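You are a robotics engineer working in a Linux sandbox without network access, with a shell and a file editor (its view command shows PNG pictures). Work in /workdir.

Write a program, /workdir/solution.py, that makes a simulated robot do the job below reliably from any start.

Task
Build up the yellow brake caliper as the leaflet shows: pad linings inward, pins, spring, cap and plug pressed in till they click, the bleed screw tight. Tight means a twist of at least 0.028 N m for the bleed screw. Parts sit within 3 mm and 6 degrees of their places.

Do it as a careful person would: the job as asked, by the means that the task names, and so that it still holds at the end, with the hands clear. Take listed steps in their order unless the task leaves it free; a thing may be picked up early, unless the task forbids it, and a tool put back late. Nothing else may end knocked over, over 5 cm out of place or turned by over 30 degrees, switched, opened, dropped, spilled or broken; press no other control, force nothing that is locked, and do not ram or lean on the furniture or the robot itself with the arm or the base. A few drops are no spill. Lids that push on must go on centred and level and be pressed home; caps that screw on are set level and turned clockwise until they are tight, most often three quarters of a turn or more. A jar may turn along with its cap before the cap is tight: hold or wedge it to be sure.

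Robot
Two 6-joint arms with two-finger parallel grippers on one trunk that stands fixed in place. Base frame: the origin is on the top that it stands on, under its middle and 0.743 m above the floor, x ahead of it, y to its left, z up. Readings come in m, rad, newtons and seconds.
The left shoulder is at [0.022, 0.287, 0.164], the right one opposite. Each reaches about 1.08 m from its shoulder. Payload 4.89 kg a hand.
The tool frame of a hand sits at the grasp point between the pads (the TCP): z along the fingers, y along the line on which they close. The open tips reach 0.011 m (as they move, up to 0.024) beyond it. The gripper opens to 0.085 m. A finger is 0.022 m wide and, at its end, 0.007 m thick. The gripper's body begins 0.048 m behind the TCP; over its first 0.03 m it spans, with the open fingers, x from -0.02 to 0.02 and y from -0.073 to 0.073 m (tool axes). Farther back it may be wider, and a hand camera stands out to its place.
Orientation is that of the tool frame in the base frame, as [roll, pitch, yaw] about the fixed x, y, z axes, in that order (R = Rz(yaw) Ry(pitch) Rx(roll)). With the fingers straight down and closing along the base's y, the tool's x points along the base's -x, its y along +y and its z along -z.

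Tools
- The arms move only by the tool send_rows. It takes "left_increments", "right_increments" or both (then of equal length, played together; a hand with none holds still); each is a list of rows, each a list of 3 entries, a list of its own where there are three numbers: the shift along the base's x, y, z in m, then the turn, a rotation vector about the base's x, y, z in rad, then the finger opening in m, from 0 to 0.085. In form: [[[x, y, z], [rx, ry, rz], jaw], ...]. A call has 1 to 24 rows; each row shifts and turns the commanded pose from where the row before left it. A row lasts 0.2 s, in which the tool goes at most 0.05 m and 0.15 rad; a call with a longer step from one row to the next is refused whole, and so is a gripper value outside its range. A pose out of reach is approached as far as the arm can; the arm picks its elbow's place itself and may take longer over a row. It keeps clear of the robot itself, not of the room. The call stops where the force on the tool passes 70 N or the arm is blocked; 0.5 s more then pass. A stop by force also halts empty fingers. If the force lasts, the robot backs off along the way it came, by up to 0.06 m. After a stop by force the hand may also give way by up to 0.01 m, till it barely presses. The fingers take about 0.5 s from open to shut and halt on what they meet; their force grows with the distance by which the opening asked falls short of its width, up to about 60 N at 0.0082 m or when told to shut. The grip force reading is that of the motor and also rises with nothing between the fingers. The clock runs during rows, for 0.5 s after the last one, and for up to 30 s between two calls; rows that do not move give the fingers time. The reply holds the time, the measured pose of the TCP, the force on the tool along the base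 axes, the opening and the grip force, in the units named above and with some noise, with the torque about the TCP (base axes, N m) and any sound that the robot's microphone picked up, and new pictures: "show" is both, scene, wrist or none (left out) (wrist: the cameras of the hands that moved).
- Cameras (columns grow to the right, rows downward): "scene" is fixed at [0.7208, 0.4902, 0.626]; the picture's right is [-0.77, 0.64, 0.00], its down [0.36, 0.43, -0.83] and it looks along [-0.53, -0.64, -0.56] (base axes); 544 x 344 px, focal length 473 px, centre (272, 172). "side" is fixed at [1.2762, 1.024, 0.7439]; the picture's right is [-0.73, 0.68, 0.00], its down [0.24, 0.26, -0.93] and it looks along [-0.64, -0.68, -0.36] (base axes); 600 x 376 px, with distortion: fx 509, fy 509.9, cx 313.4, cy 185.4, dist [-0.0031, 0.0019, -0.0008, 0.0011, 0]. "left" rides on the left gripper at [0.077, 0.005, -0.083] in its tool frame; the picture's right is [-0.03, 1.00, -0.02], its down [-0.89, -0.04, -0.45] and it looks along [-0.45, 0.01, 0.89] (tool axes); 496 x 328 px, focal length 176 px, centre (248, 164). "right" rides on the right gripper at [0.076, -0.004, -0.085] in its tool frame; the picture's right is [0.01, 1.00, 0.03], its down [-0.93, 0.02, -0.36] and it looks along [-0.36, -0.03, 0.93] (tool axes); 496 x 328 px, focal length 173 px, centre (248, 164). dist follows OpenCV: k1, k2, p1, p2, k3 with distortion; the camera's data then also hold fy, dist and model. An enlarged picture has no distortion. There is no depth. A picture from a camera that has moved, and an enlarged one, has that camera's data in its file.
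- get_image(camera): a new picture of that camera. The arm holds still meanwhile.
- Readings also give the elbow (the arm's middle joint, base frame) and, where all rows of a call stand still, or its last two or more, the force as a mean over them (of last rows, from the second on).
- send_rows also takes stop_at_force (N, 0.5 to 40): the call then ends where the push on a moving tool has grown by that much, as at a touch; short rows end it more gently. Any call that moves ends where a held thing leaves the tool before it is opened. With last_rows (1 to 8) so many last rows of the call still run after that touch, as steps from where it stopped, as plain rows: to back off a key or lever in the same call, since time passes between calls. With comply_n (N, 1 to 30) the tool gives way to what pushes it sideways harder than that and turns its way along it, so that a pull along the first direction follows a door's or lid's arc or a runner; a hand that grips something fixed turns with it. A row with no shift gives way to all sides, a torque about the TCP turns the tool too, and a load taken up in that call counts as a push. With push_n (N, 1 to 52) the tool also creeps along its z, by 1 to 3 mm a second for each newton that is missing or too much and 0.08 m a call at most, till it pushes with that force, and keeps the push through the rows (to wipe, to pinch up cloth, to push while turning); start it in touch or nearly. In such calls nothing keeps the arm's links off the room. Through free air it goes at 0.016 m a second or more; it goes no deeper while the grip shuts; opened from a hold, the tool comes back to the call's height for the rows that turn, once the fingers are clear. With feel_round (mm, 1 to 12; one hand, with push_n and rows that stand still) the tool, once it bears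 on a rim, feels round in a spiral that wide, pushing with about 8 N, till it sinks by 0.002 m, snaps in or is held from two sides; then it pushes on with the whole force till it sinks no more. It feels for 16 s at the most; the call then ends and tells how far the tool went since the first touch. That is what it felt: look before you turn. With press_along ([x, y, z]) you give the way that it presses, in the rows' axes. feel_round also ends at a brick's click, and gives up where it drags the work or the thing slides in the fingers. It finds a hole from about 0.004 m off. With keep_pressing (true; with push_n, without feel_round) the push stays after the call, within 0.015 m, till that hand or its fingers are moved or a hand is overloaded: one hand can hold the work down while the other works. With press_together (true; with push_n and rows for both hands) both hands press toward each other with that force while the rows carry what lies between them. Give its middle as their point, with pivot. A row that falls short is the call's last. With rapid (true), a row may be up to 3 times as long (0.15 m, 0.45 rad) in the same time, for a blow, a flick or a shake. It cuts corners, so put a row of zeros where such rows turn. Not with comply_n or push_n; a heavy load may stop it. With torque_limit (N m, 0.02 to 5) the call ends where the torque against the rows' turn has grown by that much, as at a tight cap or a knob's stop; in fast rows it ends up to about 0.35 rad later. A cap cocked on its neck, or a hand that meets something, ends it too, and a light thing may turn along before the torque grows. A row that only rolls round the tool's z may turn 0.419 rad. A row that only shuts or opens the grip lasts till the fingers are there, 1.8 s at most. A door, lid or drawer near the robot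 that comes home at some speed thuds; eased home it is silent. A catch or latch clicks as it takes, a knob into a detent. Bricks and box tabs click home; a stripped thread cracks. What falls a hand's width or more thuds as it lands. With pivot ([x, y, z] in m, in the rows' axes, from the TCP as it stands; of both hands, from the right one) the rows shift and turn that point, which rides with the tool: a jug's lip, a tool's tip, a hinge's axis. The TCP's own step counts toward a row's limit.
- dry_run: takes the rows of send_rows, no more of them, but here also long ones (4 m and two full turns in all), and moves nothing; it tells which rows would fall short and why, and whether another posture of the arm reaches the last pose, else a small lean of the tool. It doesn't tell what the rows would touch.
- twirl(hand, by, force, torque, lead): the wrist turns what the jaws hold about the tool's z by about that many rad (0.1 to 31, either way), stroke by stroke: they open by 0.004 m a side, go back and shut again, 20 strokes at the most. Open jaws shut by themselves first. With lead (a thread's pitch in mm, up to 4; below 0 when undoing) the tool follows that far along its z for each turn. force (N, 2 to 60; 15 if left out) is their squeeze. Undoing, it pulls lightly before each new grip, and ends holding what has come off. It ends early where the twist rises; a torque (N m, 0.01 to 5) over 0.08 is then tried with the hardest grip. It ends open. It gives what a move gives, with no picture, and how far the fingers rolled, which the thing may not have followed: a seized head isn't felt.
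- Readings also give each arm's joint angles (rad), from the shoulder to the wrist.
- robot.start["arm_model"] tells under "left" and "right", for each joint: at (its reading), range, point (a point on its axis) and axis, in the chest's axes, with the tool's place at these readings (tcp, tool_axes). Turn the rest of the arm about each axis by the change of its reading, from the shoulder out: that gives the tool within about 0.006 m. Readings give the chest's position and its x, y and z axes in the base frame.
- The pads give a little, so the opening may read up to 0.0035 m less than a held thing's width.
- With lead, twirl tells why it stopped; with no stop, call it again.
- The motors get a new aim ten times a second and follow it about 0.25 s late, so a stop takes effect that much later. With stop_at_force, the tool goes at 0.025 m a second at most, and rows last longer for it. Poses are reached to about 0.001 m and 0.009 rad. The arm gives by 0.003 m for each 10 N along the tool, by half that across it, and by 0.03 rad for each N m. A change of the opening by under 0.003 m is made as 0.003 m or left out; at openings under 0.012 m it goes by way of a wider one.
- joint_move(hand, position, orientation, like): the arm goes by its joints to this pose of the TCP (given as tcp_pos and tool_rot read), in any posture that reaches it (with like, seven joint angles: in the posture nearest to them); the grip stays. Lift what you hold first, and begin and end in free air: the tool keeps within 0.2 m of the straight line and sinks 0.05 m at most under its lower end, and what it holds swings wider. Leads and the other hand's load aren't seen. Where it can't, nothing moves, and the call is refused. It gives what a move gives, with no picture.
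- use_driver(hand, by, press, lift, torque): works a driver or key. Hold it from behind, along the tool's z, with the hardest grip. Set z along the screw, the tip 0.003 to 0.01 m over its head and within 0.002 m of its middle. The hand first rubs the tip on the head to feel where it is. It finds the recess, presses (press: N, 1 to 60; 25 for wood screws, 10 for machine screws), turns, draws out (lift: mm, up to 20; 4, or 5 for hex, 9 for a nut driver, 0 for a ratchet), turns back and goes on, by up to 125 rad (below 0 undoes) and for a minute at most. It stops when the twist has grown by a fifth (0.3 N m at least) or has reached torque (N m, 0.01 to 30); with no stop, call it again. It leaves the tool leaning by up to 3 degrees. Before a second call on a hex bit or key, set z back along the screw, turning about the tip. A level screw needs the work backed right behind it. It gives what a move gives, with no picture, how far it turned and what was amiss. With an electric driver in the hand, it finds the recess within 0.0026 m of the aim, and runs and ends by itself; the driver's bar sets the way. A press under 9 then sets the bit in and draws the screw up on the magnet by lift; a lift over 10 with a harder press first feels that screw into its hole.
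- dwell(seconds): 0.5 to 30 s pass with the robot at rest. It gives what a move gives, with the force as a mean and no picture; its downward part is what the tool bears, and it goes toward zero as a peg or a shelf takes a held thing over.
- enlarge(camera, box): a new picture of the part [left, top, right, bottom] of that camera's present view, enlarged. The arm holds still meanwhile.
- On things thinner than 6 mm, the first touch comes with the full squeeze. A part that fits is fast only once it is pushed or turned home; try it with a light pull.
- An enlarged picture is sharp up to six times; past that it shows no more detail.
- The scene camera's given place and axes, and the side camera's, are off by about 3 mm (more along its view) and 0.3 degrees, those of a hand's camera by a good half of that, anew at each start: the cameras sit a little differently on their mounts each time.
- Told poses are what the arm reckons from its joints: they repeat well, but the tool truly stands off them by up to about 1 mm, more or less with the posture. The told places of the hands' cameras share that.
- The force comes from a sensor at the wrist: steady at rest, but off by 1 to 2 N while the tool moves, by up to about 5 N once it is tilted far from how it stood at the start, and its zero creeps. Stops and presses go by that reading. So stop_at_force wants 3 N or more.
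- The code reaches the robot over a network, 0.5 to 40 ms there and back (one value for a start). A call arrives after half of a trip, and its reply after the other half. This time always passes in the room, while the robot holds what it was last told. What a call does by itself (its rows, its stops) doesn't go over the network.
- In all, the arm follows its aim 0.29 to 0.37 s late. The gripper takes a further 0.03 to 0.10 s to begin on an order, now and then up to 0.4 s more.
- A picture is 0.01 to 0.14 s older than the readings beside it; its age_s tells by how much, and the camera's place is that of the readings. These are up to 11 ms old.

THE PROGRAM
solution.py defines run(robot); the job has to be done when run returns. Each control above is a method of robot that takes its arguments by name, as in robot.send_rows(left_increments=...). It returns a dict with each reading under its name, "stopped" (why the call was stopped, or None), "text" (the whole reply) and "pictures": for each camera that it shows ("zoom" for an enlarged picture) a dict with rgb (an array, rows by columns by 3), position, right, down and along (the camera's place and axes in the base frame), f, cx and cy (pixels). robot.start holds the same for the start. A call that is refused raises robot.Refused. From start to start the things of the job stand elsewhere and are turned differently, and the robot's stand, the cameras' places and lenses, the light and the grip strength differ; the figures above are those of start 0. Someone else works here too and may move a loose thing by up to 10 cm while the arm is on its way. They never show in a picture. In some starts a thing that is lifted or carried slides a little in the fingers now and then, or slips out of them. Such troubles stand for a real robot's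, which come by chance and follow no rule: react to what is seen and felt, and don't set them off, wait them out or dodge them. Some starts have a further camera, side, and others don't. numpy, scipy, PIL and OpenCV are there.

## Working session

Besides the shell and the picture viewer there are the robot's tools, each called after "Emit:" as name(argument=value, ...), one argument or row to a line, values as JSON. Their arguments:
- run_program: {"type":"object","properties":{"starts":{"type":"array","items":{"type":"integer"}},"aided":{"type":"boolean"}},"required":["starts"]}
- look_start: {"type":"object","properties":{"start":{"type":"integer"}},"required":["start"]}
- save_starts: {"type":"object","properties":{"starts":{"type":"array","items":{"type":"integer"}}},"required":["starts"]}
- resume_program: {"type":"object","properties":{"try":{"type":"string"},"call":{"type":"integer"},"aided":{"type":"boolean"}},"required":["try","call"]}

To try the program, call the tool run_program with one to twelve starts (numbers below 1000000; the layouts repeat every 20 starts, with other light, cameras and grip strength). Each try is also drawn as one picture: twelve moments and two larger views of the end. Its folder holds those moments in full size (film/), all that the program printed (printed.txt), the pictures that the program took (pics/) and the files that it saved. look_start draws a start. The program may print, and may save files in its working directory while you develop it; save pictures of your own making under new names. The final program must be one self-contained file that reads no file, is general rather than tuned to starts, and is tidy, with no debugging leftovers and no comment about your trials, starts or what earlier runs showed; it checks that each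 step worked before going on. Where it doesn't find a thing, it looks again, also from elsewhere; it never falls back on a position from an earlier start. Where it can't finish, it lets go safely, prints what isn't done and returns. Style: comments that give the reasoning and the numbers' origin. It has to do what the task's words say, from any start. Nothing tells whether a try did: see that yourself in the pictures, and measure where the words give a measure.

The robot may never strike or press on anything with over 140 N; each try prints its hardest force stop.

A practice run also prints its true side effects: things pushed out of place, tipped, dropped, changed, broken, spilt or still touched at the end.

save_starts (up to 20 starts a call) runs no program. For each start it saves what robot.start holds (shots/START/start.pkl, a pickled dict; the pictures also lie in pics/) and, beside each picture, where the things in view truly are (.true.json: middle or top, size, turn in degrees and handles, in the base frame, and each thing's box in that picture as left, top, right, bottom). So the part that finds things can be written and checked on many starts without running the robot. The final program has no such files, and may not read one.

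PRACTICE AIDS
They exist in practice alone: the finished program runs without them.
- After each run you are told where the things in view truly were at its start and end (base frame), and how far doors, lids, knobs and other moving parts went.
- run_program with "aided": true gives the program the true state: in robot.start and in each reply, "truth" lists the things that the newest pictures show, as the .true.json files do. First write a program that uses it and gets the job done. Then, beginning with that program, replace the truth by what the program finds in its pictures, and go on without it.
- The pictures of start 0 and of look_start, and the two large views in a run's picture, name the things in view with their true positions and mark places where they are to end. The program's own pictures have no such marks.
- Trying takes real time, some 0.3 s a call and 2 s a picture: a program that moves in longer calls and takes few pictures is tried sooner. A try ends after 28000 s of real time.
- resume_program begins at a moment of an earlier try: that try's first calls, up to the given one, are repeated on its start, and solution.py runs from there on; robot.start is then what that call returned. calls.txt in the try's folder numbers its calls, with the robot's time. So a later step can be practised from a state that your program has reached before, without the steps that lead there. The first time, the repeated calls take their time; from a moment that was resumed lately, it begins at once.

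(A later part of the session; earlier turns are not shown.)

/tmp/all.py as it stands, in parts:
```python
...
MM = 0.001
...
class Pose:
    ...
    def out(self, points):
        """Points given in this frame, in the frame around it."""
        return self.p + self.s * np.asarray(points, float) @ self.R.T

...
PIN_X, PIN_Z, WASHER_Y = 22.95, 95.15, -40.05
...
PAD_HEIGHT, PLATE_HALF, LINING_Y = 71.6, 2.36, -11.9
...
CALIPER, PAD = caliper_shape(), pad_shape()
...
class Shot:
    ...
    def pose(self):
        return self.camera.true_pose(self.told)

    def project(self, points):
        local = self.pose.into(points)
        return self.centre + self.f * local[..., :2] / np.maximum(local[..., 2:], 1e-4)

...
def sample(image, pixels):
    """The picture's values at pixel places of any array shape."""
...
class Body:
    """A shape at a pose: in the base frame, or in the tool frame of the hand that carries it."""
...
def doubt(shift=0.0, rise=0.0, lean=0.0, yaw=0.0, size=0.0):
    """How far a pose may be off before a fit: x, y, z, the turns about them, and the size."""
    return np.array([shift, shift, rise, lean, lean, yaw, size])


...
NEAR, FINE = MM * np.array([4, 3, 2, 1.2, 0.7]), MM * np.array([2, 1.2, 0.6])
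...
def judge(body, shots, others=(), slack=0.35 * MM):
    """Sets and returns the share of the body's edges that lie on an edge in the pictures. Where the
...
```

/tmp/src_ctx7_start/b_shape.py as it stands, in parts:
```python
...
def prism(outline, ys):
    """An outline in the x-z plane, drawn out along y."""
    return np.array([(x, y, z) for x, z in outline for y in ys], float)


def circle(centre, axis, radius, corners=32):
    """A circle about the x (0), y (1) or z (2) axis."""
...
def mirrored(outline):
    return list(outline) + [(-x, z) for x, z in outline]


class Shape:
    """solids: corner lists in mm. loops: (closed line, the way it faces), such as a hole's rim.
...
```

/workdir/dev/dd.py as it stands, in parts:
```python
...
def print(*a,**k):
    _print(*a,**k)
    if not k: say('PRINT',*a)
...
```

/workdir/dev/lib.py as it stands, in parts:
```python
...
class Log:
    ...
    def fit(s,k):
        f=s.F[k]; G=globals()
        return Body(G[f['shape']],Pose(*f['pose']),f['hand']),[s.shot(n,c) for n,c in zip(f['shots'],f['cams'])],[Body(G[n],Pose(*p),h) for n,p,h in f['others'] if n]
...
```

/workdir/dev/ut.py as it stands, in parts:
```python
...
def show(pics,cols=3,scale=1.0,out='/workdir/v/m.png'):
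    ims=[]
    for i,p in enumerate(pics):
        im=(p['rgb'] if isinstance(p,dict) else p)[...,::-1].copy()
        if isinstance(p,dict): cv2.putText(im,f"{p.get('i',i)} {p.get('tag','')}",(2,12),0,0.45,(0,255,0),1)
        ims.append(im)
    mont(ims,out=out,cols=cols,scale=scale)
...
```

```bash
cd /workdir && sed -n '46,144p;173,264p;268,357p' runs/057_start273/trace.txt | grep "fit#" | grep "m0\.[5-9]" | cut -c1-150; cat src/e_vision.py
```

```text
 460.2  fit#73 match_among PAD [-0.4, 394.0, 5.6] [90.0, -0.0, 180.0] s0.998 d[-0.9, 1.4, 0.0] m0.50 n218 ['ri23']
 486.8  fit#77 calibrated_fit CALIPER [139.0, 54.4, -7.8] [-0.0, -0.0, -94.6] s1.000 d[-0.1, -0.8, -1.3] m0.72 n9684 ['sc8', 'le9', 'ri10', 'ri25', 'r
 486.8  fit#78 calibrated_fit CALIPER [139.0, 54.3, -7.9] [-0.1, -0.1, -94.6] s1.001 d[-0.0, -0.1, -0.1] m0.71 n9695 ['sc8', 'le9', 'ri10', 'ri25', 'r
 490.6  fit#97 <lambda> PAD [244.5, 220.7, 22.7] [104.5, -2.1, 77.7] s0.998 d[0.0, 3.2, -7.3] m0.64 n600 ['ri24', 'ri29']
 490.6  fit#100 <lambda> PAD [244.4, 220.4, 23.2] [102.4, -0.4, 77.8] s0.998 d[-0.3, 1.7, -6.9] m0.62 n589 ['ri24', 'ri29']
 490.6  fit#103 <lambda> PAD [245.5, 220.2, 26.7] [96.2, 11.7, 78.9] s0.998 d[0.5, 0.4, -3.2] m0.53 n432 ['ri24', 'ri29']
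 490.6  fit#104 <lambda> PAD [245.9, 220.7, 29.7] [95.6, 16.8, 79.1] s0.998 d[0.7, -0.3, -8.1] m0.50 n495 ['ri24', 'ri29']
 490.6  fit#106 <lambda> PAD [244.0, 220.4, 19.5] [106.2, 1.2, 78.2] s0.998 d[0.4, 0.7, 4.9] m0.66 n604 ['ri24', 'ri29']
 490.6  fit#107 <lambda> PAD [244.4, 220.7, 22.1] [105.1, -1.6, 77.9] s0.998 d[0.7, -0.1, -0.4] m0.63 n600 ['ri24', 'ri29']
 490.6  fit#108 <lambda> PAD [244.5, 220.8, 22.5] [104.9, -2.1, 77.8] s0.998 d[0.6, -1.2, -7.9] m0.62 n599 ['ri24', 'ri29']
 490.6  fit#109 <lambda> PAD [243.9, 220.4, 19.4] [106.3, 1.2, 78.2] s0.998 d[0.5, 1.5, 4.8] m0.66 n605 ['ri24', 'ri29']
 490.6  fit#110 <lambda> PAD [244.0, 220.4, 19.9] [106.0, 0.9, 78.2] s0.998 d[0.4, 0.4, -2.6] m0.65 n603 ['ri24', 'ri29']
 490.6  fit#111 <lambda> PAD [244.5, 220.8, 22.5] [104.9, -2.0, 77.9] s0.998 d[0.7, -0.5, -7.9] m0.63 n599 ['ri24', 'ri29']
 490.6  fit#112 <lambda> PAD [243.9, 220.4, 19.2] [106.3, 1.6, 78.4] s0.998 d[0.7, 2.2, 4.6] m0.66 n604 ['ri24', 'ri29']
 490.6  fit#113 <lambda> PAD [244.0, 220.4, 19.9] [106.0, 1.0, 78.4] s0.998 d[0.6, 1.1, -2.6] m0.67 n603 ['ri24', 'ri29']
 490.6  fit#114 <lambda> PAD [244.3, 220.5, 21.7] [102.2, 4.1, 79.1] s0.998 d[0.8, 0.1, -8.7] m0.58 n499 ['ri24', 'ri29']
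 567.4  fit#254 match_among PAD [254.5, 216.1, 17.2] [90.0, 0.0, 77.1] s0.998 d[-0.9, -0.8, -0.0] m0.50 n93 ['ri46']
 585.3  fit#275 <lambda> PAD [244.4, 218.6, 19.5] [101.8, -2.4, 76.1] s0.998 d[1.4, 0.6, 5.5] m0.60 n535 ['ri47', 'ri48']
 585.3  fit#276 <lambda> PAD [245.2, 218.8, 23.9] [97.7, -0.4, 76.9] s0.998 d[2.3, 1.7, 1.9] m0.60 n601 ['ri47', 'ri48']
 585.3  fit#278 <lambda> PAD [244.4, 218.6, 19.6] [101.7, -2.0, 76.0] s0.998 d[1.1, -0.6, 5.4] m0.61 n534 ['ri47', 'ri48']
 585.3  fit#279 <lambda> PAD [245.3, 219.0, 23.9] [97.8, 0.4, 77.2] s0.998 d[2.0, 0.7, 1.7] m0.60 n603 ['ri47', 'ri48']
 585.3  fit#280 <lambda> PAD [245.4, 219.0, 24.8] [97.0, 0.4, 77.2] s0.998 d[2.2, 1.5, -5.3] m0.56 n559 ['ri47', 'ri48']
 585.3  fit#281 <lambda> PAD [244.4, 218.7, 19.5] [101.8, -1.5, 76.1] s0.998 d[0.8, -1.7, 5.5] m0.60 n533 ['ri47', 'ri48']
 585.3  fit#282 <lambda> PAD [245.3, 219.0, 23.8] [97.8, 0.5, 77.3] s0.998 d[1.8, -0.5, 1.8] m0.60 n603 ['ri47', 'ri48']
 585.3  fit#283 <lambda> PAD [245.4, 219.0, 25.0] [96.8, 0.6, 77.3] s0.998 d[2.0, 0.2, -4.9] m0.56 n559 ['ri47', 'ri48']
 585.3  fit#284 <lambda> PAD [244.0, 219.6, 16.1] [106.4, -1.9, 76.9] s0.998 d[1.8, -0.7, 17.4] m0.65 n540 ['ri47', 'ri48']
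 585.3  fit#285 <lambda> PAD [244.0, 219.6, 16.2] [106.3, -1.8, 76.9] s0.998 d[1.9, 0.1, 9.6] m0.65 n540 ['ri47', 'ri48']
 585.3  fit#286 <lambda> PAD [244.1, 219.5, 16.7] [105.8, -1.9, 76.7] s0.998 d[2.0, 0.9, 2.2] m0.60 n535 ['ri47', 'ri48']
 585.3  fit#287 <lambda> PAD [244.0, 219.6, 16.1] [106.4, -1.7, 76.9] s0.998 d[2.0, 0.1, 17.5] m0.65 n540 ['ri47', 'ri48']
 585.3  fit#288 <lambda> PAD [244.0, 219.6, 16.3] [106.3, -1.7, 76.9] s0.998 d[2.1, 0.9, 9.7] m0.65 n540 ['ri47', 'ri48']
 585.3  fit#289 <lambda> PAD [244.1, 219.5, 16.6] [106.0, -1.6, 77.0] s0.998 d[2.2, 1.7, 2.0] m0.65 n539 ['ri47', 'ri48']
 585.3  fit#290 <lambda> PAD [244.0, 219.6, 16.2] [106.4, -1.6, 76.9] s0.998 d[2.2, 0.9, 17.5] m0.65 n540 ['ri47', 'ri48']
 585.3  fit#291 <lambda> PAD [244.0, 219.6, 16.4] [106.2, -1.6, 77.0] s0.998 d[2.3, 1.7, 9.8] m0.65 n542 ['ri47', 'ri48']
 585.3  fit#292 <lambda> PAD [244.1, 219.5, 16.8] [105.8, -1.4, 77.1] s0.998 d[2.4, 2.5, 2.2] m0.67 n538 ['ri47', 'ri48']
# ---------------------------------------------------------------------------------------------
# Measuring: a shape's edges are drawn onto those in the pictures, by least squares
# ---------------------------------------------------------------------------------------------

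def tool_pose(readings, hand):
    return Pose(readings[f"{hand}_tcp_pos"],
                Rotation.from_euler("xyz", readings[f"{hand}_tool_rot"]).as_matrix())


class Camera:
    """Holds how far a camera truly sits from where it is told to, in its own axes, and the gains
    that take its colour cast away."""

    def __init__(self, name, picture):
        self.name, self.gains = name, np.ones(3)
        self.f, self.centre = picture["f"], np.array([picture["cx"], picture["cy"]], float)
        self.size = np.array(picture["rgb"].shape[1::-1], float)
        self.error = np.zeros(6)
        # The stated errors: 3 mm (more along the view) and 0.3 degrees, a good half of that on a hand.
        self.doubts = np.array([3 * MM, 3 * MM, 6 * MM] + [0.3 * DEG] * 3) * (0.6 if name in HANDS else 1)

    def true_pose(self, told):
        return told @ Pose(self.error[:3], turn(self.error[3:]))


class Shot:
    """One picture, with how the arms stood when it was taken."""

    def __init__(self, camera, picture, readings):
        self.camera = camera
        self.tools = {hand: tool_pose(readings, hand) for hand in HANDS}
        self.fingers = {hand: Body(gripper_shape(round(readings[f"{hand}_finger_gap"], 4)), Pose(), hand)
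                        for hand in HANDS}
        postures = [Posture(hand, self.tools[hand]) for hand in HANDS]
        self.arms = np.vstack([balls * (1, 1, 1, 0.85) for posture in postures for balls in posture.arm] +
                              [posture.carried(hand_balls(0)[:4]) for posture in postures
                               if posture.hand != camera.name])
        self.rgb = np.asarray(picture["rgb"], np.uint8)
        self.size = np.array(self.rgb.shape[1::-1])
        # The told centre counts from the picture's corner, an index from its first pixel's middle.
        self.f, self.centre = picture["f"], np.array([picture["cx"], picture["cy"]]) - 0.5
        if picture.get("dist") is not None:
            plain = np.array([[self.f, 0, self.centre[0]], [0, self.f, self.centre[1]], Z])
            lens = plain.copy()
            lens[1, 1] = picture.get("fy", self.f)
            self.rgb = cv2.undistort(self.rgb, lens, np.array(picture["dist"], float), None, plain)
        axes = np.column_stack([picture["right"], picture["down"], picture["along"]])
        self.told = Pose(picture["position"], axes)
        self.heed = np.ones((1, 1), np.float32)  # per pixel, how much an edge there counts

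    @property
    def pose(self):
        return self.camera.true_pose(self.told)

    def project(self, points):
        local = self.pose.into(points)
        return self.centre + self.f * local[..., :2] / np.maximum(local[..., 2:], 1e-4)

    def at_height(self, pixel, heights):
        """The points at these heights that lie on a pixel's ray."""
        eye, ray = self.pose.p, self.pose.R @ (*(pixel - self.centre) / self.f, 1)
        return eye + np.multiply.outer((heights - eye[2]) / ray[2], ray)

    def inside(self, pixels, border=2):
        return np.all((pixels >= border) & (pixels <= self.size - 1 - border), axis=-1)

    def smooth(self, blur):
        """The blurred picture, and the colour slope per pixel that its grain alone gives."""
        image = cv2.GaussianBlur(self.rgb.astype(np.float32), (0, 0), blur)
        grain = np.median(np.linalg.norm(np.diff(image[::4], axis=1), axis=2))
        return image, max(float(grain), 0.3 / blur)

    def shows(self, points, covers=(), own=None):
        """Which points lie in the picture and are hidden neither by the robot nor by the covers."""
        eye = self.pose.p
        shown = self.inside(self.project(points), 3)
        rays, balls = points[shown] - eye, self.arms[:, :3] - eye
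        depths = unit(rays) @ balls.T
        between = (depths > 0) & (depths < np.linalg.norm(rays, axis=1, keepdims=True))
        shown[shown] = ~np.any(between & (np.sum(balls ** 2, 1) - depths ** 2 < self.arms[:, 3] ** 2), 1)
        for cover in (*self.fingers.values(), Body(MAST_VIEW, Pose()), *covers):
            if cover is not own:
                frame = cover.pose_in(self)
                shown[shown] = ~cover.shape.hides(frame.into(eye), frame.into(points[shown]))
        return shown

    def scale(self, point):
        """Pixels per metre at that point."""
        return self.f / max(self.pose.into(point)[2], 0.02)


def sample(image, pixels):
    """The picture's values at pixel places of any array shape."""
    flat = np.asarray(pixels, np.float32).reshape(-1, 2).clip(-1e4, 1e4)
    grid = np.vstack([flat, np.zeros((1024 - len(flat) % 1024, 2), np.float32)]).reshape(-1, 1024, 2)
    values = cv2.remap(image, grid, None, cv2.INTER_LINEAR, borderMode=cv2.BORDER_REPLICATE)
    return values.reshape(-1, *image.shape[2:])[:len(flat)].reshape(
        np.shape(pixels)[:-1] + image.shape[2:])


class Body:
    """A shape at a pose: in the base frame, or in the tool frame of the hand that carries it."""

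    def __init__(self, shape, pose, hand=None):
        self.shape, self.pose, self.hand = shape, pose, hand
        self.match = 0.0  # the share of its visible edges that the last fit found in the pictures
        self.points = 0   # how many edge points that was judged on

    def pose_in(self, shot):
        return shot.tools[self.hand] @ self.pose if self.hand else self.pose


def doubt(shift=0.0, rise=0.0, lean=0.0, yaw=0.0, size=0.0):
    """How far a pose may be off before a fit: x, y, z, the turns about them, and the size."""
    return np.array([shift, shift, rise, lean, lean, yaw, size])


def outline(body, shot, others=(), spacing=3.0):
    """The body's visible edge points: in space, in the picture, and the edges' normals there."""
    pose = body.pose_in(shot)
    points, ways = body.shape.edges(pose.into(shot.pose.p), spacing / shot.scale(pose.out(body.shape.middle)))
    points, ways = pose.out(points), ways @ pose.R.T
    keep = shot.shows(points, others, body)
    points, ways = points[keep], ways[keep]
    pixels = shot.project(points)
    along = unit(shot.project(points + 1e-4 * ways) - pixels)
    return points, pixels, along[:, ::-1] * (1, -1)


def nearest_edges(shot, pixels, normals, reach):
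    """Along each normal, the offset in pixels of the likeliest edge, and how clear it is (0..1)."""
    step = max(0.5, reach / 12)
    blur = 0.7 if step < 0.9 else 1.4 if step < 2 else 2.8
    image, grain = shot.smooth(blur)
    count = math.ceil(reach / step) + 2
    offsets = np.arange(-count, count + 1) * step
    along = normals[:, None, ::-1] * (2 * blur, -2 * blur)
    line = pixels[:, None] + offsets[:, None] * normals[:, None]
    before, on, after = (sample(image, line + side * along) for side in (-1, 0, 1))
    profile = (before + on + after) / 3
    slope = np.linalg.norm(profile[:, 2:] - profile[:, :-2], axis=2) / (2 * step)
    # An edge that crosses ours, or mere texture, changes along ours as well.
    sideways = np.linalg.norm(after - before, axis=2)[:, 2:-2] / (4 * blur)
    offsets = offsets[2:-2]
    left, peak, right = slope[:, :-2], slope[:, 1:-1], slope[:, 2:]
    strength = np.where((peak > left) & (peak >= right), peak - 1.5 * sideways - grain, 0).clip(0)
    best = (np.sqrt(strength) * np.exp(-(offsets / reach) ** 2)).argmax(1)
    left, peak, right, strength = (v[np.arange(len(best)), best] for v in (left, peak, right, strength))
    between = 0.5 * (left - right) / np.minimum(left - 2 * peak + right, -1e-6)
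    return offsets[best] + step * between.clip(-0.5, 0.5), (strength / (3 * grain + 1.5 / blur)).clip(0, 1)


def edge_equations(body, shot, others, reach):
    """For each edge point: its miss in pixels, a weight, and how the miss changes with the body's
    7 and the camera's 6 unknowns. The last value is the reach in pixels."""
    pose, camera = body.pose_in(shot), shot.pose
    points, pixels, normals = outline(body, shot, others)
    if not len(points):
        return None
    local = camera.into(points)
    pixel_reach = max(1.8, reach * shot.f / np.median(local[:, 2]))
    misses, weights = nearest_edges(shot, pixels, normals, pixel_reach)
    weights *= sample(shot.heed, pixels + misses[:, None] * normals)
    pull = np.column_stack([normals, -np.sum(normals * local[:, :2], 1) / local[:, 2]])
    pull *= shot.f / local[:, 2:]
    frame = shot.tools[body.hand].R if body.hand else np.eye(3)
    push, arm = pull @ camera.R.T @ frame, (points - pose.p) @ frame
    by_body = np.column_stack([push, np.cross(arm, push), np.sum(arm * push, 1)])
    return misses, weights, by_body, np.hstack([-pull, np.cross(pull, local)]), pixel_reach


# How far a fit searches in each of its rounds, for a body known to 4 mm or to 1.5 mm.
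NEAR, FINE = MM * np.array([4, 3, 2, 1.2, 0.7]), MM * np.array([2, 1.2, 0.6])


def fit(body, shots, doubts, reaches, others=(), calibrate=False, hinge=None):
    """Moves the body onto its edges in the shots, searching so far (m) in each round. The doubts
    hold at the origin and along the axes of hinge, where something holds the body there. With
    calibrate, the cameras' mounting errors are solved too, with the finger pads as a gauge."""
    first = body.pose
    cameras = list({shot.camera: None for shot in shots}) if calibrate else []
    total = np.concatenate([np.zeros(7)] + [camera.error for camera in cameras])
    prior = np.diag(np.concatenate([np.maximum(doubts, 1e-6)] + [camera.doubts for camera in cameras]) ** -2.0)
    motion = np.eye(7)
    if hinge:
        motion[:3, :3] = motion[3:6, 3:6] = hinge.R.T
        motion[:3, 3:6] = hinge.R.T @ np.cross(np.eye(3), hinge.p - first.p).T
    prior[:7, :7] = motion.T @ prior[:7, :7] @ motion
    for reach in reaches:
        blocks = []
        for shot in shots:
            gauges = [shot.fingers[shot.camera.name]] if calibrate and shot.camera.name in HANDS else []
            for thing in [body] + gauges:
                found = edge_equations(thing, shot, others, reach)
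                if found is None:
                    continue
                misses, weights, by_body, by_camera, pixel_reach = found
                slopes = np.zeros((len(misses), len(total)))
                slopes[:, :7] = by_body * (thing is body)
                if calibrate:
                    at = 7 + 6 * cameras.index(shot.camera)
                    slopes[:, at:at + 6] = by_camera
                blocks.append((misses, weights, slopes, np.full(len(misses), pixel_reach / 3.5)))
        if not blocks:
            break
        misses, weights, slopes, spread = (np.concatenate(v) for v in zip(*blocks))
        step = np.zeros(len(total))
        for widen in (3, 2, 1.5, 1, 1, 1):
            # Neighbouring points err alike, so each counts for a ninth; far misses for less.
            trust = weights / (9 * spread ** 2) / (1 + ((misses - slopes @ step) / (widen * spread)) ** 2) ** 2
            system = slopes.T @ (slopes * trust[:, None]) + prior
            step = np.linalg.solve(system, slopes.T @ (trust * misses) - prior @ total)
        total += step
        body.pose = Pose(first.p + total[:3], turn(total[3:6]) @ first.R, first.s * (1 + total[6]))
        for i, camera in enumerate(cameras):
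            camera.error = total[7 + 6 * i:13 + 6 * i].copy()
    return judge(body, shots, others)


# The share of its edges that is found for a thing that is there is 0.5 to 0.9, by chance under 0.4.
SURE, LIKELY = 0.53, 0.42
PLAIN = 0.62  # the same for the best of the many poses that are tried for a loose part


def judge(body, shots, others=(), slack=0.35 * MM):
    """Sets and returns the share of the body's edges that lie on an edge in the pictures. Where the
    spring lies on its side, its walls look like the bench and only its upper rim counts."""
    hits, on_side = [np.zeros(0)], body.shape is SPRING and not body.hand and body.pose.R[2, 1] > 0.8
    for shot in shots:
        found = edge_equations(Body(SPRING_RIM, body.pose) if on_side else body, shot, others, 1.5 * slack)
        if found is not None:
            hits.append(found[1] * (np.abs(found[0]) < found[4] / 1.5))
    hits = np.concatenate(hits)
    body.points, body.match = len(hits), float(hits.sum() / max(len(hits), 12))
    return body.match
```

```bash
cd /workdir/dev && sed -n 1,113p ../src/b_shape.py && cat > t62.py <<'E'
from lib import *
L=Log('055_start273')
def shp(r,z,x=PIN_X):
    plate = mirrored([(32.3, -PAD_HEIGHT), (35.85, -68), (35.85, -24.2), (31.55, -5.2), (26.85, 0)])
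    lining = [(0.9, -71), (29.7, -71), (31.8, -69), (31.8, -32.8), (22.3, -29.5), (0.9, -27.1)]
    return Shape([prism(plate, (-PLATE_HALF, PLATE_HALF))] +
                 [prism([(side * x, z) for x, z in lining], (LINING_Y, -PLATE_HALF))
                  for side in (-1, 1)],[(circle((s*x,f*PLATE_HALF,z),1,r),f*Y) for s in(-1,1) for f in(-1,1)])
if __name__=='__main__':
  b,shots,o=L.fit(115)
  for r in (3.2,3.5,3.8,4.1):
    for z in (-7.5,-8.15,-8.8):
        c=Body(shp(r,z),b.pose); m=fit(c,shots,doubt(5*MM,5*MM,.2,.2),NEAR,o); print(r,z,round(m,3),c.points,c.pose.out(PAD.middle))
E
python t62.py
```

```text
# ---------------------------------------------------------------------------------------------
# Shapes: things as sets of convex solids, from which their visible edges follow
# ---------------------------------------------------------------------------------------------

def box(xs, ys, zs):
    return np.array(list(itertools.product(xs, ys, zs)), float)


def prism(outline, ys):
    """An outline in the x-z plane, drawn out along y."""
    return np.array([(x, y, z) for x, z in outline for y in ys], float)


def circle(centre, axis, radius, corners=32):
    """A circle about the x (0), y (1) or z (2) axis."""
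    angles = np.arange(corners) * 2 * math.pi / corners
    points = np.tile(np.array(centre, float), (corners, 1))
    points[:, (axis + 1) % 3] += radius * np.cos(angles)
    points[:, (axis + 2) % 3] += radius * np.sin(angles)
    return points


def turned(centre, axis, profile, corners=32):
    """A convex turned part; profile lists (place along the axis, radius)."""
    return np.vstack([circle(np.array(centre, float) + at * np.eye(3)[axis], axis, radius, corners)
                      for at, radius in profile])


def mirrored(outline):
    return list(outline) + [(-x, z) for x, z in outline]


class Shape:
    """solids: corner lists in mm. loops: (closed line, the way it faces), such as a hole's rim.
    blinds: solids that hide what is behind them but whose own edges are too soft to measure.
    patch: the shape of that piece whose colour tells the thing, where it is not all of one colour."""

    def __init__(self, solids, loops=(), blinds=(), patch=None):
        edges, self.hulls, self.triangles, self.patch = [], [], [], patch or self
        for number, corners in enumerate(list(solids) + list(blinds)):
            hull = ConvexHull(corners * MM)
            middle = hull.points.mean(0)
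            reach = np.linalg.norm(hull.points - middle, axis=1).max()
            self.hulls.append((np.unique(hull.equations.round(7), axis=0), middle, reach))
            self.triangles += list(hull.points[hull.simplices])
            if number >= len(solids):
                continue
            normals = hull.equations[:, :3]
            for i, triangle in enumerate(hull.simplices):
                for k, j in enumerate(hull.neighbors[i]):
                    if j > i and normals[i] @ normals[j] < 0.99999:
                        edges.append((*hull.points[np.delete(triangle, k)], normals[i], normals[j]))
        self.corners = np.vstack(list(solids) + list(blinds)) * MM
        self.middle = (self.corners.min(0) + self.corners.max(0)) / 2
        self.radius = np.linalg.norm(self.corners - self.middle, axis=1).max()
        # Faces that meet at under 25 degrees belong to a round surface: only its outline shows.
        sharp = [first @ second < math.cos(25 * DEG) for _, _, first, second in edges]
        for line, facing in loops:
            edges += [(a, b, facing, facing) for a, b in zip(line * MM, np.roll(line * MM, 1, 0))]
            sharp += [True] * len(line)
        self.start, self.end, self.face_a, self.face_b = (np.array(v) for v in zip(*edges))
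        self.sharp = np.array(sharp)

    def skin(self):
        """Points all over the surface, about 4 mm apart: what the arms have to keep clear of."""
        points = []
        for a, b, c in self.triangles:
            u, v = (np.linspace(0, 1, 2 + int(norm(side) / (3 * MM))) for side in (b - a, c - a))
            u, v = (w.reshape(-1, 1) for w in np.meshgrid(u, v))
            points.append((a + u * (b - a) + v * (c - a))[(u + v)[:, 0] <= 1.001])
        points = np.vstack(points)
        return points[np.unique((points / (4 * MM)).round(), axis=0, return_index=True)[1]]

    def clearance(self, points):
        """How far the points stay outside this shape, at the least."""
        return min((points @ planes[:, :3].T + planes[:, 3]).max(1).min() for planes, _, _ in self.hulls)

    def hides(self, eye, points, grown=-0.05 * MM):
        """Which points are hidden from the eye by this shape, grown by so much all round."""
        hidden = np.zeros(len(points), bool)
        rays = eye - points
        ways = unit(rays)
        if not np.any(np.linalg.norm(np.cross(self.middle - points, ways), axis=1) < self.radius):
            return hidden
        for planes, middle, reach in self.hulls:
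            passing = np.linalg.norm(np.cross(middle - points, ways), axis=1)
            near = np.flatnonzero(~hidden & (passing < reach + 2 * max(grown, 0)))
            if not len(near):
                continue
            height = points[near] @ planes[:, :3].T + planes[:, 3] - grown
            climb = rays[near] @ planes[:, :3].T + 1e-12
            crossing = -height / climb
            enters = np.where(climb < 0, crossing, 0).max(1).clip(0)
            leaves = np.where(climb > 0, crossing, 1).min(1).clip(None, 1)
            hidden[near] = enters < leaves
        return hidden

    def edges(self, eye, spacing):
        """Points along the edges that show from the eye, and the edges' directions there."""
        front_a = np.sum((eye - self.start) * self.face_a, 1) > 0
        front_b = np.sum((eye - self.start) * self.face_b, 1) > 0
        shown = (front_a != front_b) | (self.sharp & front_a)
        start, run = self.start[shown], (self.end - self.start)[shown]
        lengths = np.linalg.norm(run, axis=1)
        ends = np.cumsum(lengths)
        marks = np.arange(spacing / 2, ends[-1], spacing)
        edge = np.searchsorted(ends, marks)
        points = start[edge] + run[edge] * (1 - (ends[edge] - marks) / lengths[edge])[:, None]
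        seen = ~self.hides(eye, points)
        return points[seen], unit(run[edge][seen])


3.2 -7.5 0.792 781 [0.2093 0.2272 0.0234]
3.2 -8.15 0.798 781 [0.2093 0.2272 0.0233]
3.2 -8.8 0.805 781 [0.2093 0.2272 0.0234]
3.5 -7.5 0.795 788 [0.2093 0.2272 0.0234]
3.5 -8.15 0.795 788 [0.2093 0.2272 0.0233]
3.5 -8.8 0.799 788 [0.2093 0.2272 0.0234]
3.8 -7.5 0.793 795 [0.2093 0.2272 0.0234]
3.8 -8.15 0.79 795 [0.2093 0.2272 0.0234]
3.8 -8.8 0.81 794 [0.2092 0.2272 0.0233]
4.1 -7.5 0.788 801 [0.2092 0.2272 0.0233]
4.1 -8.15 0.805 801 [0.2093 0.2272 0.0233]
4.1 -8.8 0.822 784 [0.2093 0.2272 0.0233]
```

```bash
cd /workdir/dev && cat > t63.py <<'E'
from t62 import *
b,shots,o=L.fit(115)
c=Body(shp(4,-8.8),b.pose); fit(c,shots,doubt(5*MM,5*MM,.2,.2),NEAR,o)
R=[]
for sh in shots:
    xs,zs=np.meshgrid(np.arange(-40,40,0.08),np.arange(5,-25,-0.08))
    P=np.stack([xs,np.full_like(xs,PLATE_HALF),zs],-1)*MM
    im=(sample(sh.rgb.astype(np.float32),sh.project(c.pose.out(P.reshape(-1,3))).reshape(*xs.shape,2))*2).clip(0,255).astype(np.uint8).copy()
    for s in(-1,1):
        for r in(3,5): cv2.circle(im,(int((s*PIN_X+40)/.08),int((5+8.15)/.08)),int(r/.08),(0,255,0),1)
    R.append(im)
show(R,1)
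best=[]
for r in (3.8,4.1,4.4,4.7):
  for z in (-7.5,-8.15,-8.8,-9.5):
    for x in (22.5,22.95,23.4):
        d=Body(shp(r,z,x),c.pose); best.append((round(judge(d,shots,o),3),r,z,x))
print(sorted(best)[-8:])
E
python t63.py
```

```text
[(0.834, 4.4, -8.8, 23.4), (0.835, 3.8, -9.5, 22.95), (0.836, 4.7, -9.5, 22.5), (0.837, 4.4, -9.5, 23.4), (0.839, 4.7, -8.8, 23.4), (0.843, 4.7, -8.8, 22.95), (0.844, 4.4, -8.8, 22.5), (0.844, 4.7, -8.8, 22.5)]
```

View /workdir/v/m.png

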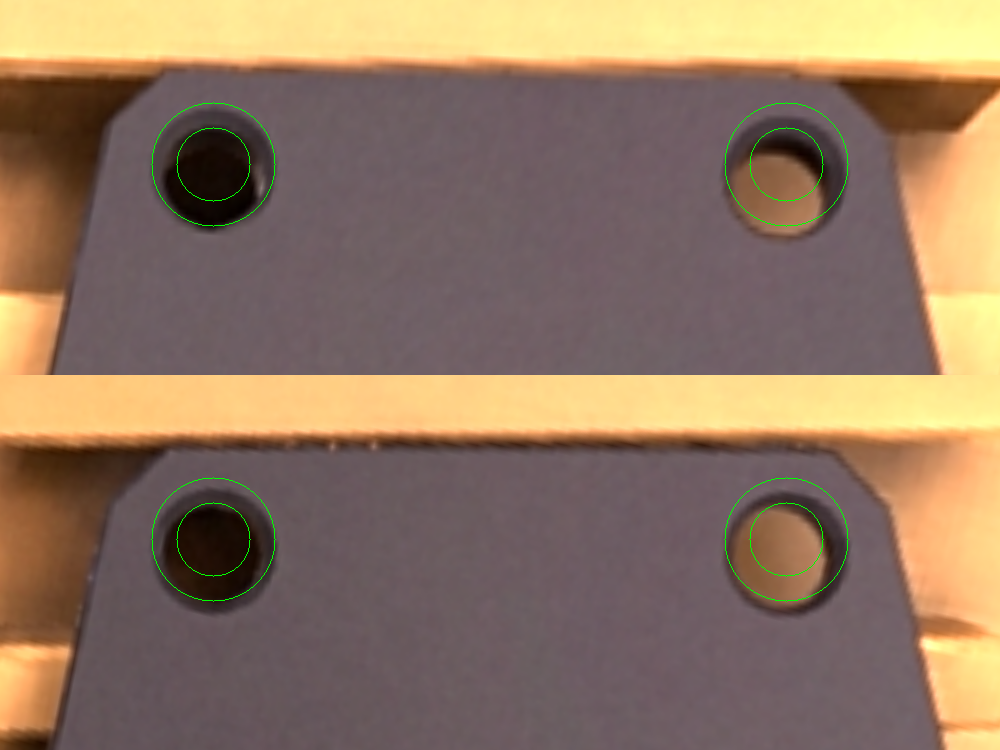

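```bash
cd /workdir/dev && cat > t64.py <<'E'
from t62 import *
P2=shp(4.8,-8.15)
import collections
out=collections.defaultdict(list)
for d in sorted(glob.glob('/workdir/runs/056_*')):
    L=Log(d); groups=collections.OrderedDict()
    for k,f in enumerate(L.F):
        if f['shape']=='PAD': groups.setdefault((f['caller'],tuple(f['shots']),len(f['others'])),[]).append(k)
    row=[]
    for (c,s,_),ks in groups.items():
        k=max(ks,key=lambda k:L.F[k]['match']); b,shots,o=L.fit(k)
        m1=judge(b,shots,o); m2=judge(Body(P2,b.pose,b.hand),shots,o)
        row.append(f'{c[:3]} {m1:.2f}>{m2:.2f}')
    print(d[-3:],' | '.join(row))
E
python t64.py; sed -n 1,265p ../src/f_search.py
```

```text
273 mat 0.61>0.60 | mat 0.60>0.60 | mat 0.75>0.77 | see 0.63>0.64 | set 0.64>0.66 | mat 0.78>0.78 | see 0.54>0.54 | set 0.66>0.66
320 mat 0.78>0.75 | mat 0.75>0.72 | mat 0.83>0.83 | see 0.60>0.60 | set 0.71>0.67 | mat 0.82>0.84 | see 0.71>0.71 | set 0.72>0.71
321 mat 0.61>0.61 | mat 0.57>0.58 | mat 0.77>0.79 | see 0.62>0.61 | set 0.69>0.64 | mat 0.71>0.74 | see 0.67>0.66 | set 0.64>0.65
322 mat 0.59>0.58 | mat 0.55>0.55 | mat 0.60>0.60 | see 0.56>0.55 | set 0.71>0.69 | mat 0.64>0.64 | see 0.68>0.66 | see 0.67>0.65 | set 0.63>0.64
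324 mat 0.71>0.68 | mat 0.60>0.57 | mat 0.82>0.84 | see 0.62>0.61 | set 0.68>0.65 | mat 0.74>0.74 | see 0.74>0.72 | set 0.75>0.76
325 mat 0.55>0.55 | mat 0.54>0.53 | mat 0.68>0.68 | see 0.52>0.50 | <la 0.52>0.51 | set 0.67>0.65 | mat 0.48>0.48 | see 0.69>0.68 | set 0.65>0.66
327 mat 0.53>0.53 | mat 0.53>0.53 | mat 0.69>0.69 | see 0.56>0.55 | set 0.64>0.62 | mat 0.64>0.64 | see 0.62>0.61 | set 0.72>0.73
328 mat 0.64>0.64 | mat 0.67>0.65 | mat 0.72>0.72 | see 0.55>0.55 | set 0.67>0.68 | mat 0.69>0.69 | see 0.73>0.71 | set 0.68>0.70
329 mat 0.64>0.63 | mat 0.62>0.60 | mat 0.64>0.67 | see 0.57>0.57 | set 0.71>0.69 | mat 0.78>0.80 | see 0.66>0.64 | set 0.52>0.54
330 mat 0.75>0.73 | mat 0.73>0.71 | mat 0.76>0.78 | see 0.64>0.63 | set 0.68>0.67 | mat 0.69>0.71 | see 0.58>0.57 | set 0.73>0.72
331 mat 0.63>0.63 | mat 0.57>0.55 | mat 0.65>0.65 | see 0.48>0.47 | <la 0.49>0.48 | set 0.62>0.59 | mat 0.73>0.73 | see 0.61>0.60 | set 0.62>0.63
332 mat 0.69>0.68 | mat 0.63>0.62 | mat 0.75>0.75 | see 0.47>0.46 | <la 0.49>0.48 | set 0.63>0.60 | mat 0.67>0.67 | see 0.63>0.60 | set 0.63>0.65
# ---------------------------------------------------------------------------------------------
# Searching: colour tells roughly where a thing may be, its edges tell whether it is there
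# ---------------------------------------------------------------------------------------------

# Ranges of log(blue / red), log(green / red) and log(brightness). They hold for a camera that shows
# the caliper's grey plate in these proportions, with a margin for the shifts of the things' colours.
PLATE = np.array([1.055, 1.0, 0.945])
YELLOW = ((-9, -1.2), (-0.8, 0), (3.4, 9))
WOOD = ((-1.15, -0.45), (-0.5, -0.13), (3.9, 9))
PAPER = ((-0.4, 0), (-0.25, 0.08), (4.4, 9))
STEEL = ((-0.45, 0.06), (-0.3, 0.07), (4.2, 9))
BENCH = ((0.04, 0.7), (0.02, 0.5), (3.3, 5.15))
BRASS = ((-2.3, -0.45), (-0.6, 0), (3.4, 9))
RED = ((-9, -0.7), (-9, -0.7), (3.3, 9))
BLACK = ((-0.6, 0.13), (-0.35, 0.1), (0, 4.3))
DRAB = ((-0.75, 0.12), (-0.38, 0.1), (0, 4.9))
CELL = 6 * MM
BENCH_GRID = np.stack(np.meshgrid(np.arange(-0.45, 0.9, CELL), np.arange(-0.75, 0.75, CELL), [0.0],
                                  indexing="ij"), -1)[:, :, 0]


def likeness(rgb, colour):
    """How well (0..1) pixel values fit a colour's ranges."""
    red, green, blue = np.moveaxis(np.log(rgb + 4), -1, 0)
    result = 1
    for value, (low, high), soft in zip((blue - red, green - red, np.log(rgb.mean(-1) + 4)), colour,
                                        (0.12, 0.08, 0.3)):
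        result = result * (0.5 + np.minimum(value - low, high - value) / soft).clip(0, 1)
    return result


def balance(caliper, shots, others):
    """Sets the gains of each camera that has enough of the caliper's plate in view."""
    plate = caliper.pose.out(MM * box(range(-95, 96, 10), range(-65, 66, 10), [6.1]))
    colours = collections.defaultdict(list)
    for shot in shots:
        shown = plate[shot.shows(plate, [caliper, *others])]
        colours[shot.camera] += list(sample(shot.smooth(0.7)[0], shot.project(shown)))
    for camera, seen in colours.items():
        if len(seen) > 20:
            grey = np.median(seen, 0) + 4
            camera.gains = (PLATE * grey.mean() / grey).clip(0.8, 1.25)


class ColourMap:
    """What several pictures agree on about the colours at some height over the whole bench."""

    def __init__(self, shots, bench):
        self.shots, self.bench = shots, bench

    def level(self, height):
        """For each picture: what it shows over the grid at this height, and how much that counts."""
        points = BENCH_GRID + (self.bench + height) * Z
        views = []
        for shot in self.shots:
            sparse = points[::3, ::3]
            shown = shot.shows(sparse.reshape(-1, 3)).reshape(sparse.shape[:2])
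            # A steep view counts for more: less stands in its way.
            steep = unit(shot.pose.p - sparse)[..., 2].clip(0.2)
            weight = cv2.resize((shown * steep).astype(np.float32), points.shape[1::-1])
            views.append((shot.camera.gains * sample(shot.smooth(0.7)[0], shot.project(points)), weight))
        return views

    def of(self, colour, height):
        """The share of the views that show this colour. For the bare bench one view is enough,
        since a thing beside it may stand in the way of the others."""
        views = self.level(height)
        if colour == BENCH:
            return np.max([likeness(rgb, colour) * (2 * weight).clip(0, 1) for rgb, weight in views], 0)
        return sum(likeness(rgb, colour) * weight for rgb, weight in views) / (
            0.1 + sum(weight for _, weight in views))

    def specks(self, colour, known):
        """Places where a little of this colour has the bare bench around it, the likeliest first."""
        share, bench, around = self.of(colour, 0.01), self.of(BENCH, 0), (round(0.1 / CELL),) * 2
        scores = cv2.GaussianBlur(share * (1 - bench / 2), (0, 0), 1.5) - cv2.blur(share, around)
        scores *= cv2.blur(bench, around) * ~on_a_foot(BENCH_GRID)
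        return (place for place, _ in self.peaks(scores[None], known, 0.06))

    def clearings(self, near, known):
        """Places with a hand's span of bare bench around them, those near to a point first."""
        scores = cv2.blur(self.of(BENCH, 0), (round(0.16 / CELL),) * 2)
        scores /= 1 + np.linalg.norm(BENCH_GRID - near, axis=2)
        return (place for place, _ in self.peaks(scores[None], known, 0.15))

    def peaks(self, scores, known, apart):
        """The places and layers of a stack of maps that score best where no known thing stands."""
        for thing in known:
            local = thing.pose.into(BENCH_GRID)[..., :2]
            scores[:, np.all(np.abs(local) < thing.shape.corners[:, :2].max(0) + 0.01, 2)] = 0
        while True:
            layer, row, column = np.unravel_index(scores.argmax(), scores.shape)
            yield BENCH_GRID[row, column] + self.bench * Z, layer
            scores[:, np.linalg.norm(BENCH_GRID - BENCH_GRID[row, column], axis=2) < apart] = 0

    def places(self, shape, colour, size, known):
        """Upright poses of a thing, the likeliest first: it has its colour, the bench shows around
        it, and no known thing stands there."""
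        body = shape.skin[shape.skin[:, 2] > 0.3 * shape.corners[:, 2].max()]
        body = size * body[np.linspace(0, len(body) - 1, 60).astype(int)]
        step = max(0.02, round(body[:, 2].max() / 4, 2))
        angles = np.arange(24) * 15 * DEG
        ring = np.column_stack([np.cos(angles), np.sin(angles), 0 * angles])
        ring /= np.abs(ring).max(1, keepdims=True)
        half, share = size * shape.corners.max(0), functools.cache(self.of)

        def mean_over(points, tint, yaw):
            return sum(np.roll(share(tint, step * round(z / step)), (-round(x / CELL), -round(y / CELL)), (0, 1))
                       for x, y, z in points @ turn(yaw * Z).T) / len(points)

        scores = np.array([(0.1 + mean_over(body, colour, yaw)) * (
            mean_over(ring * (1.1 * half + 0.01), BENCH, yaw) - mean_over(ring * 0.75 * half, BENCH, yaw) / 2)
            for yaw in angles])
        return (upright(place, angles[layer], size)
                for place, layer in self.peaks(scores, known, min(0.05, 0.6 * shape.radius)))


def edge_field(shot, blur):
    """Per pixel, the way that the picture's edges run near it, as a vector of twice their angle."""
    image, grain = shot.smooth(0.7)
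    down, right = np.gradient(image, axis=(0, 1))
    xx, yy, xy = (np.sum(a * b, 2) for a, b in ((right, right), (down, down), (right, down)))
    field = np.dstack([xx - yy, 2 * xy]) / (xx + yy + (2 * grain + 2) ** 2)[..., None]
    field = cv2.GaussianBlur(field * shot.heed[..., None], (0, 0), blur) * math.sqrt(1 + blur ** 2 / 2)
    field[[0, -1]] = field[:, [0, -1]] = 0
    return field


@functools.lru_cache(maxsize=8)
def colour_field(shot, colour):
    field = likeness(shot.camera.gains * shot.smooth(0.7)[0], colour).astype(np.float32)
    field[[0, -1]] = field[:, [0, -1]] = 0
    return field


def blobs(shot, colour, breadth):
    """The pixels where a patch of this colour and about this breadth differs from what lies on all
    sides of it, the plainest first. A mere edge bends the picture's values one way only."""
    values = cv2.GaussianBlur(np.log(shot.rgb.astype(np.float32) + 4), (0, 0), breadth / 3)
    (yy, xy), (_, xx) = (np.gradient(slope, axis=(0, 1)) for slope in np.gradient(values, axis=(0, 1)))
    contrast = np.sqrt((xx * yy - xy ** 2).clip(0)).sum(2) * breadth ** 2
    contrast *= cv2.GaussianBlur(colour_field(shot, colour), (0, 0), breadth / 4)
    return brightest(contrast, 0.25, 1.3 * breadth)


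def strays(shot, radius):
    """The pixels round which the most edges lie within this radius."""
    edges = np.linalg.norm(edge_field(shot, 1.5), axis=2) ** 2
    return brightest(cv2.GaussianBlur(edges, (0, 0), radius / 3), 0.01, radius)


def brightest(image, least, apart):
    """The peaks of an image that are at least so high and so far apart, the highest first."""
    while image.max() > least:
        pixel = cv2.minMaxLoc(image)[3]
        yield np.array(pixel, float)
        cv2.circle(image, pixel, round(apart), 0, -1)


def unexplained(shot, things):
    """The shot, with the edges of known things set aside."""
    rest = copy.copy(shot)
    rest.heed = np.ones(shot.rgb.shape[:2], np.float32)
    for thing in things:
        for point, pixel, _ in zip(*outline(thing, shot, things)):
            cv2.circle(rest.heed, pixel.round().astype(int).tolist(), 2 + int(0.7 * MM * shot.scale(point)), 0, -1)
    return rest


def face_points(shape, pose, shot, others):
    """Some points of a shape's coloured patch that nothing else hides."""
    skin = shape.patch.skin
    points = pose.out(0.85 * skin[np.linspace(0, len(skin) - 1, 24).astype(int)] + 0.15 * shape.patch.middle)
    return points[shot.shows(points, others)]


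def tint(body, shot, colour, others):
    """The share of a body that has this colour in the shot."""
    points = face_points(body.shape, body.pose_in(shot), shot, others)
    return sample(colour_field(shot, colour), shot.project(points)).sum() / max(len(points), 4)


def plainness(body, shot, grounds, others):
    """How surely (0..1) a matched body is the real thing: its edges are found, it is not mostly
    hidden, and the colour of what it is meant to lie on shows around it."""
    shown = len(outline(body, shot, others)[0]) / max(len(outline(body, shot)[0]), 1)
    rim = cv2.convexHull(shot.project(body.pose.out(body.shape.corners)).astype(np.float32))[:, 0]
    margin = 5 * MM * shot.scale(body.pose.p)
    around = np.vstack([np.linspace(a, b, 1 + int(norm(b - a))) + margin * unit(b - a)[::-1] * (-1, 1)
                        for a, b in zip(rim, np.roll(rim, 1, 0))])
    on_ground = sum(sample(colour_field(shot, ground), around).mean() for ground in grounds)
    return body.match * min(1, shown / 0.7) * min(1, 0.6 + 0.5 * on_ground)


def grid_step(shape):
    """The step of a search for a shape: small enough for a fit to reach it from the nearest place."""
    return 1.3 * MM + shape.radius / 55


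def sweep(shape, poses, shots, reach, others=(), colour=None):
    """Slides each pose over a level grid, so far each way. Returns for each one its best score and
    place, the best first."""
    step = grid_step(shape)
    line = step * np.arange(-round(reach / step), round(reach / step) + 1)
    results = []
    for pose in poses:
        shifts = box(line, line, [0])
        for twin in (other for other in others if other.shape is shape):
            apart = pose.out(shape.middle) + shifts - twin.pose.out(shape.middle)
            shifts = shifts[np.linalg.norm(apart, axis=1) > 0.02]
        weights = np.ones(len(shifts))
        if colour and len(shifts):
            points = face_points(shape, pose, shots[0], others)
            weights = 1 + sample(colour_field(shots[0], colour), shots[0].project(points + shifts[:, None])).sum(1)
            likeliest = np.argsort(-weights)[:400]
            shifts, weights = shifts[likeliest], weights[likeliest]
        scores = np.zeros(len(shifts))
        for shot in shots:
            scale = shot.scale(pose.out(shape.middle))
            points, _, normals = outline(Body(shape, pose), shot, others, scale * shape.radius / 7)
            if len(points):
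                field = edge_field(shot, 2 ** (round(2 * math.log2(max(0.5, 0.5 * step * scale))) / 2))
                twice = np.column_stack([normals[:, 0] ** 2 - normals[:, 1] ** 2, 2 * normals.prod(1)])
                scores += np.einsum("spk,pk->s", sample(field, shot.project(points + shifts[:, None])), twice)
        if len(shifts):
            results.append(((scores * weights).max(), pose.shifted(shifts[(scores * weights).argmax()])))
    return sorted(results, key=lambda result: -result[0])


def spun(pose, angles):
    """The pose turned about the vertical by each of the angles, in degrees."""
    return [Pose(pose.p, turn(angle * DEG * Z) @ pose.R, pose.s) for angle in angles]


def match_among(shape, poses, shots, reach, doubts, others=(), colour=None):
    """The body that fits the shots best, out of those found by sliding the poses so far."""
    bodies = [Body(shape, pose) for _, pose in sweep(shape, poses, shots, reach, others, colour)[:4]]
    for body in bodies:
        fit(body, shots, doubts, grid_step(shape) * np.array([2, 1.5, 1, 0.7, 0.4]), others)
    return max(bodies, key=lambda body: body.match, default=Body(shape, None))


def calibrated_fit(body, shots, doubts, others):
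    """A fit that solves the mounting errors of the shots' cameras as well, if it comes out well.
    One that is off by more than a fit reaches is brought near by a search in its picture alone."""
    before = {shot.camera: shot.camera.error for shot in shots}
    fit(body, shots, doubts, 2 * NEAR, others, calibrate=True)
    for shot in shots:
        if judge(body, [shot], others) < LIKELY and body.points > 300:
            seen = match_among(body.shape, [body.pose], [shot], 0.035, doubt(5 * MM, 5 * MM, 0.005, 0.005), others)
            if seen.match > LIKELY:
                shot.camera.error = shot.camera.error + (*(body.pose.p - seen.pose.p) @ shot.told.R, *ZERO)
    if fit(body, shots, doubts, NEAR, others, calibrate=True) < LIKELY:
        for camera, error in before.items():
            camera.error = error


def right_way_round(body, shots, doubts, others=()):
    """Settles the way that a nearly symmetric thing faces, by fitting it both ways."""
    twin = Body(body.shape, spun(body.pose, [180])[0])
    if fit(twin, shots, doubts, NEAR, others) > fit(body, shots, doubts, NEAR, others):
        body.pose, body.match = twin.pose, twin.match
```

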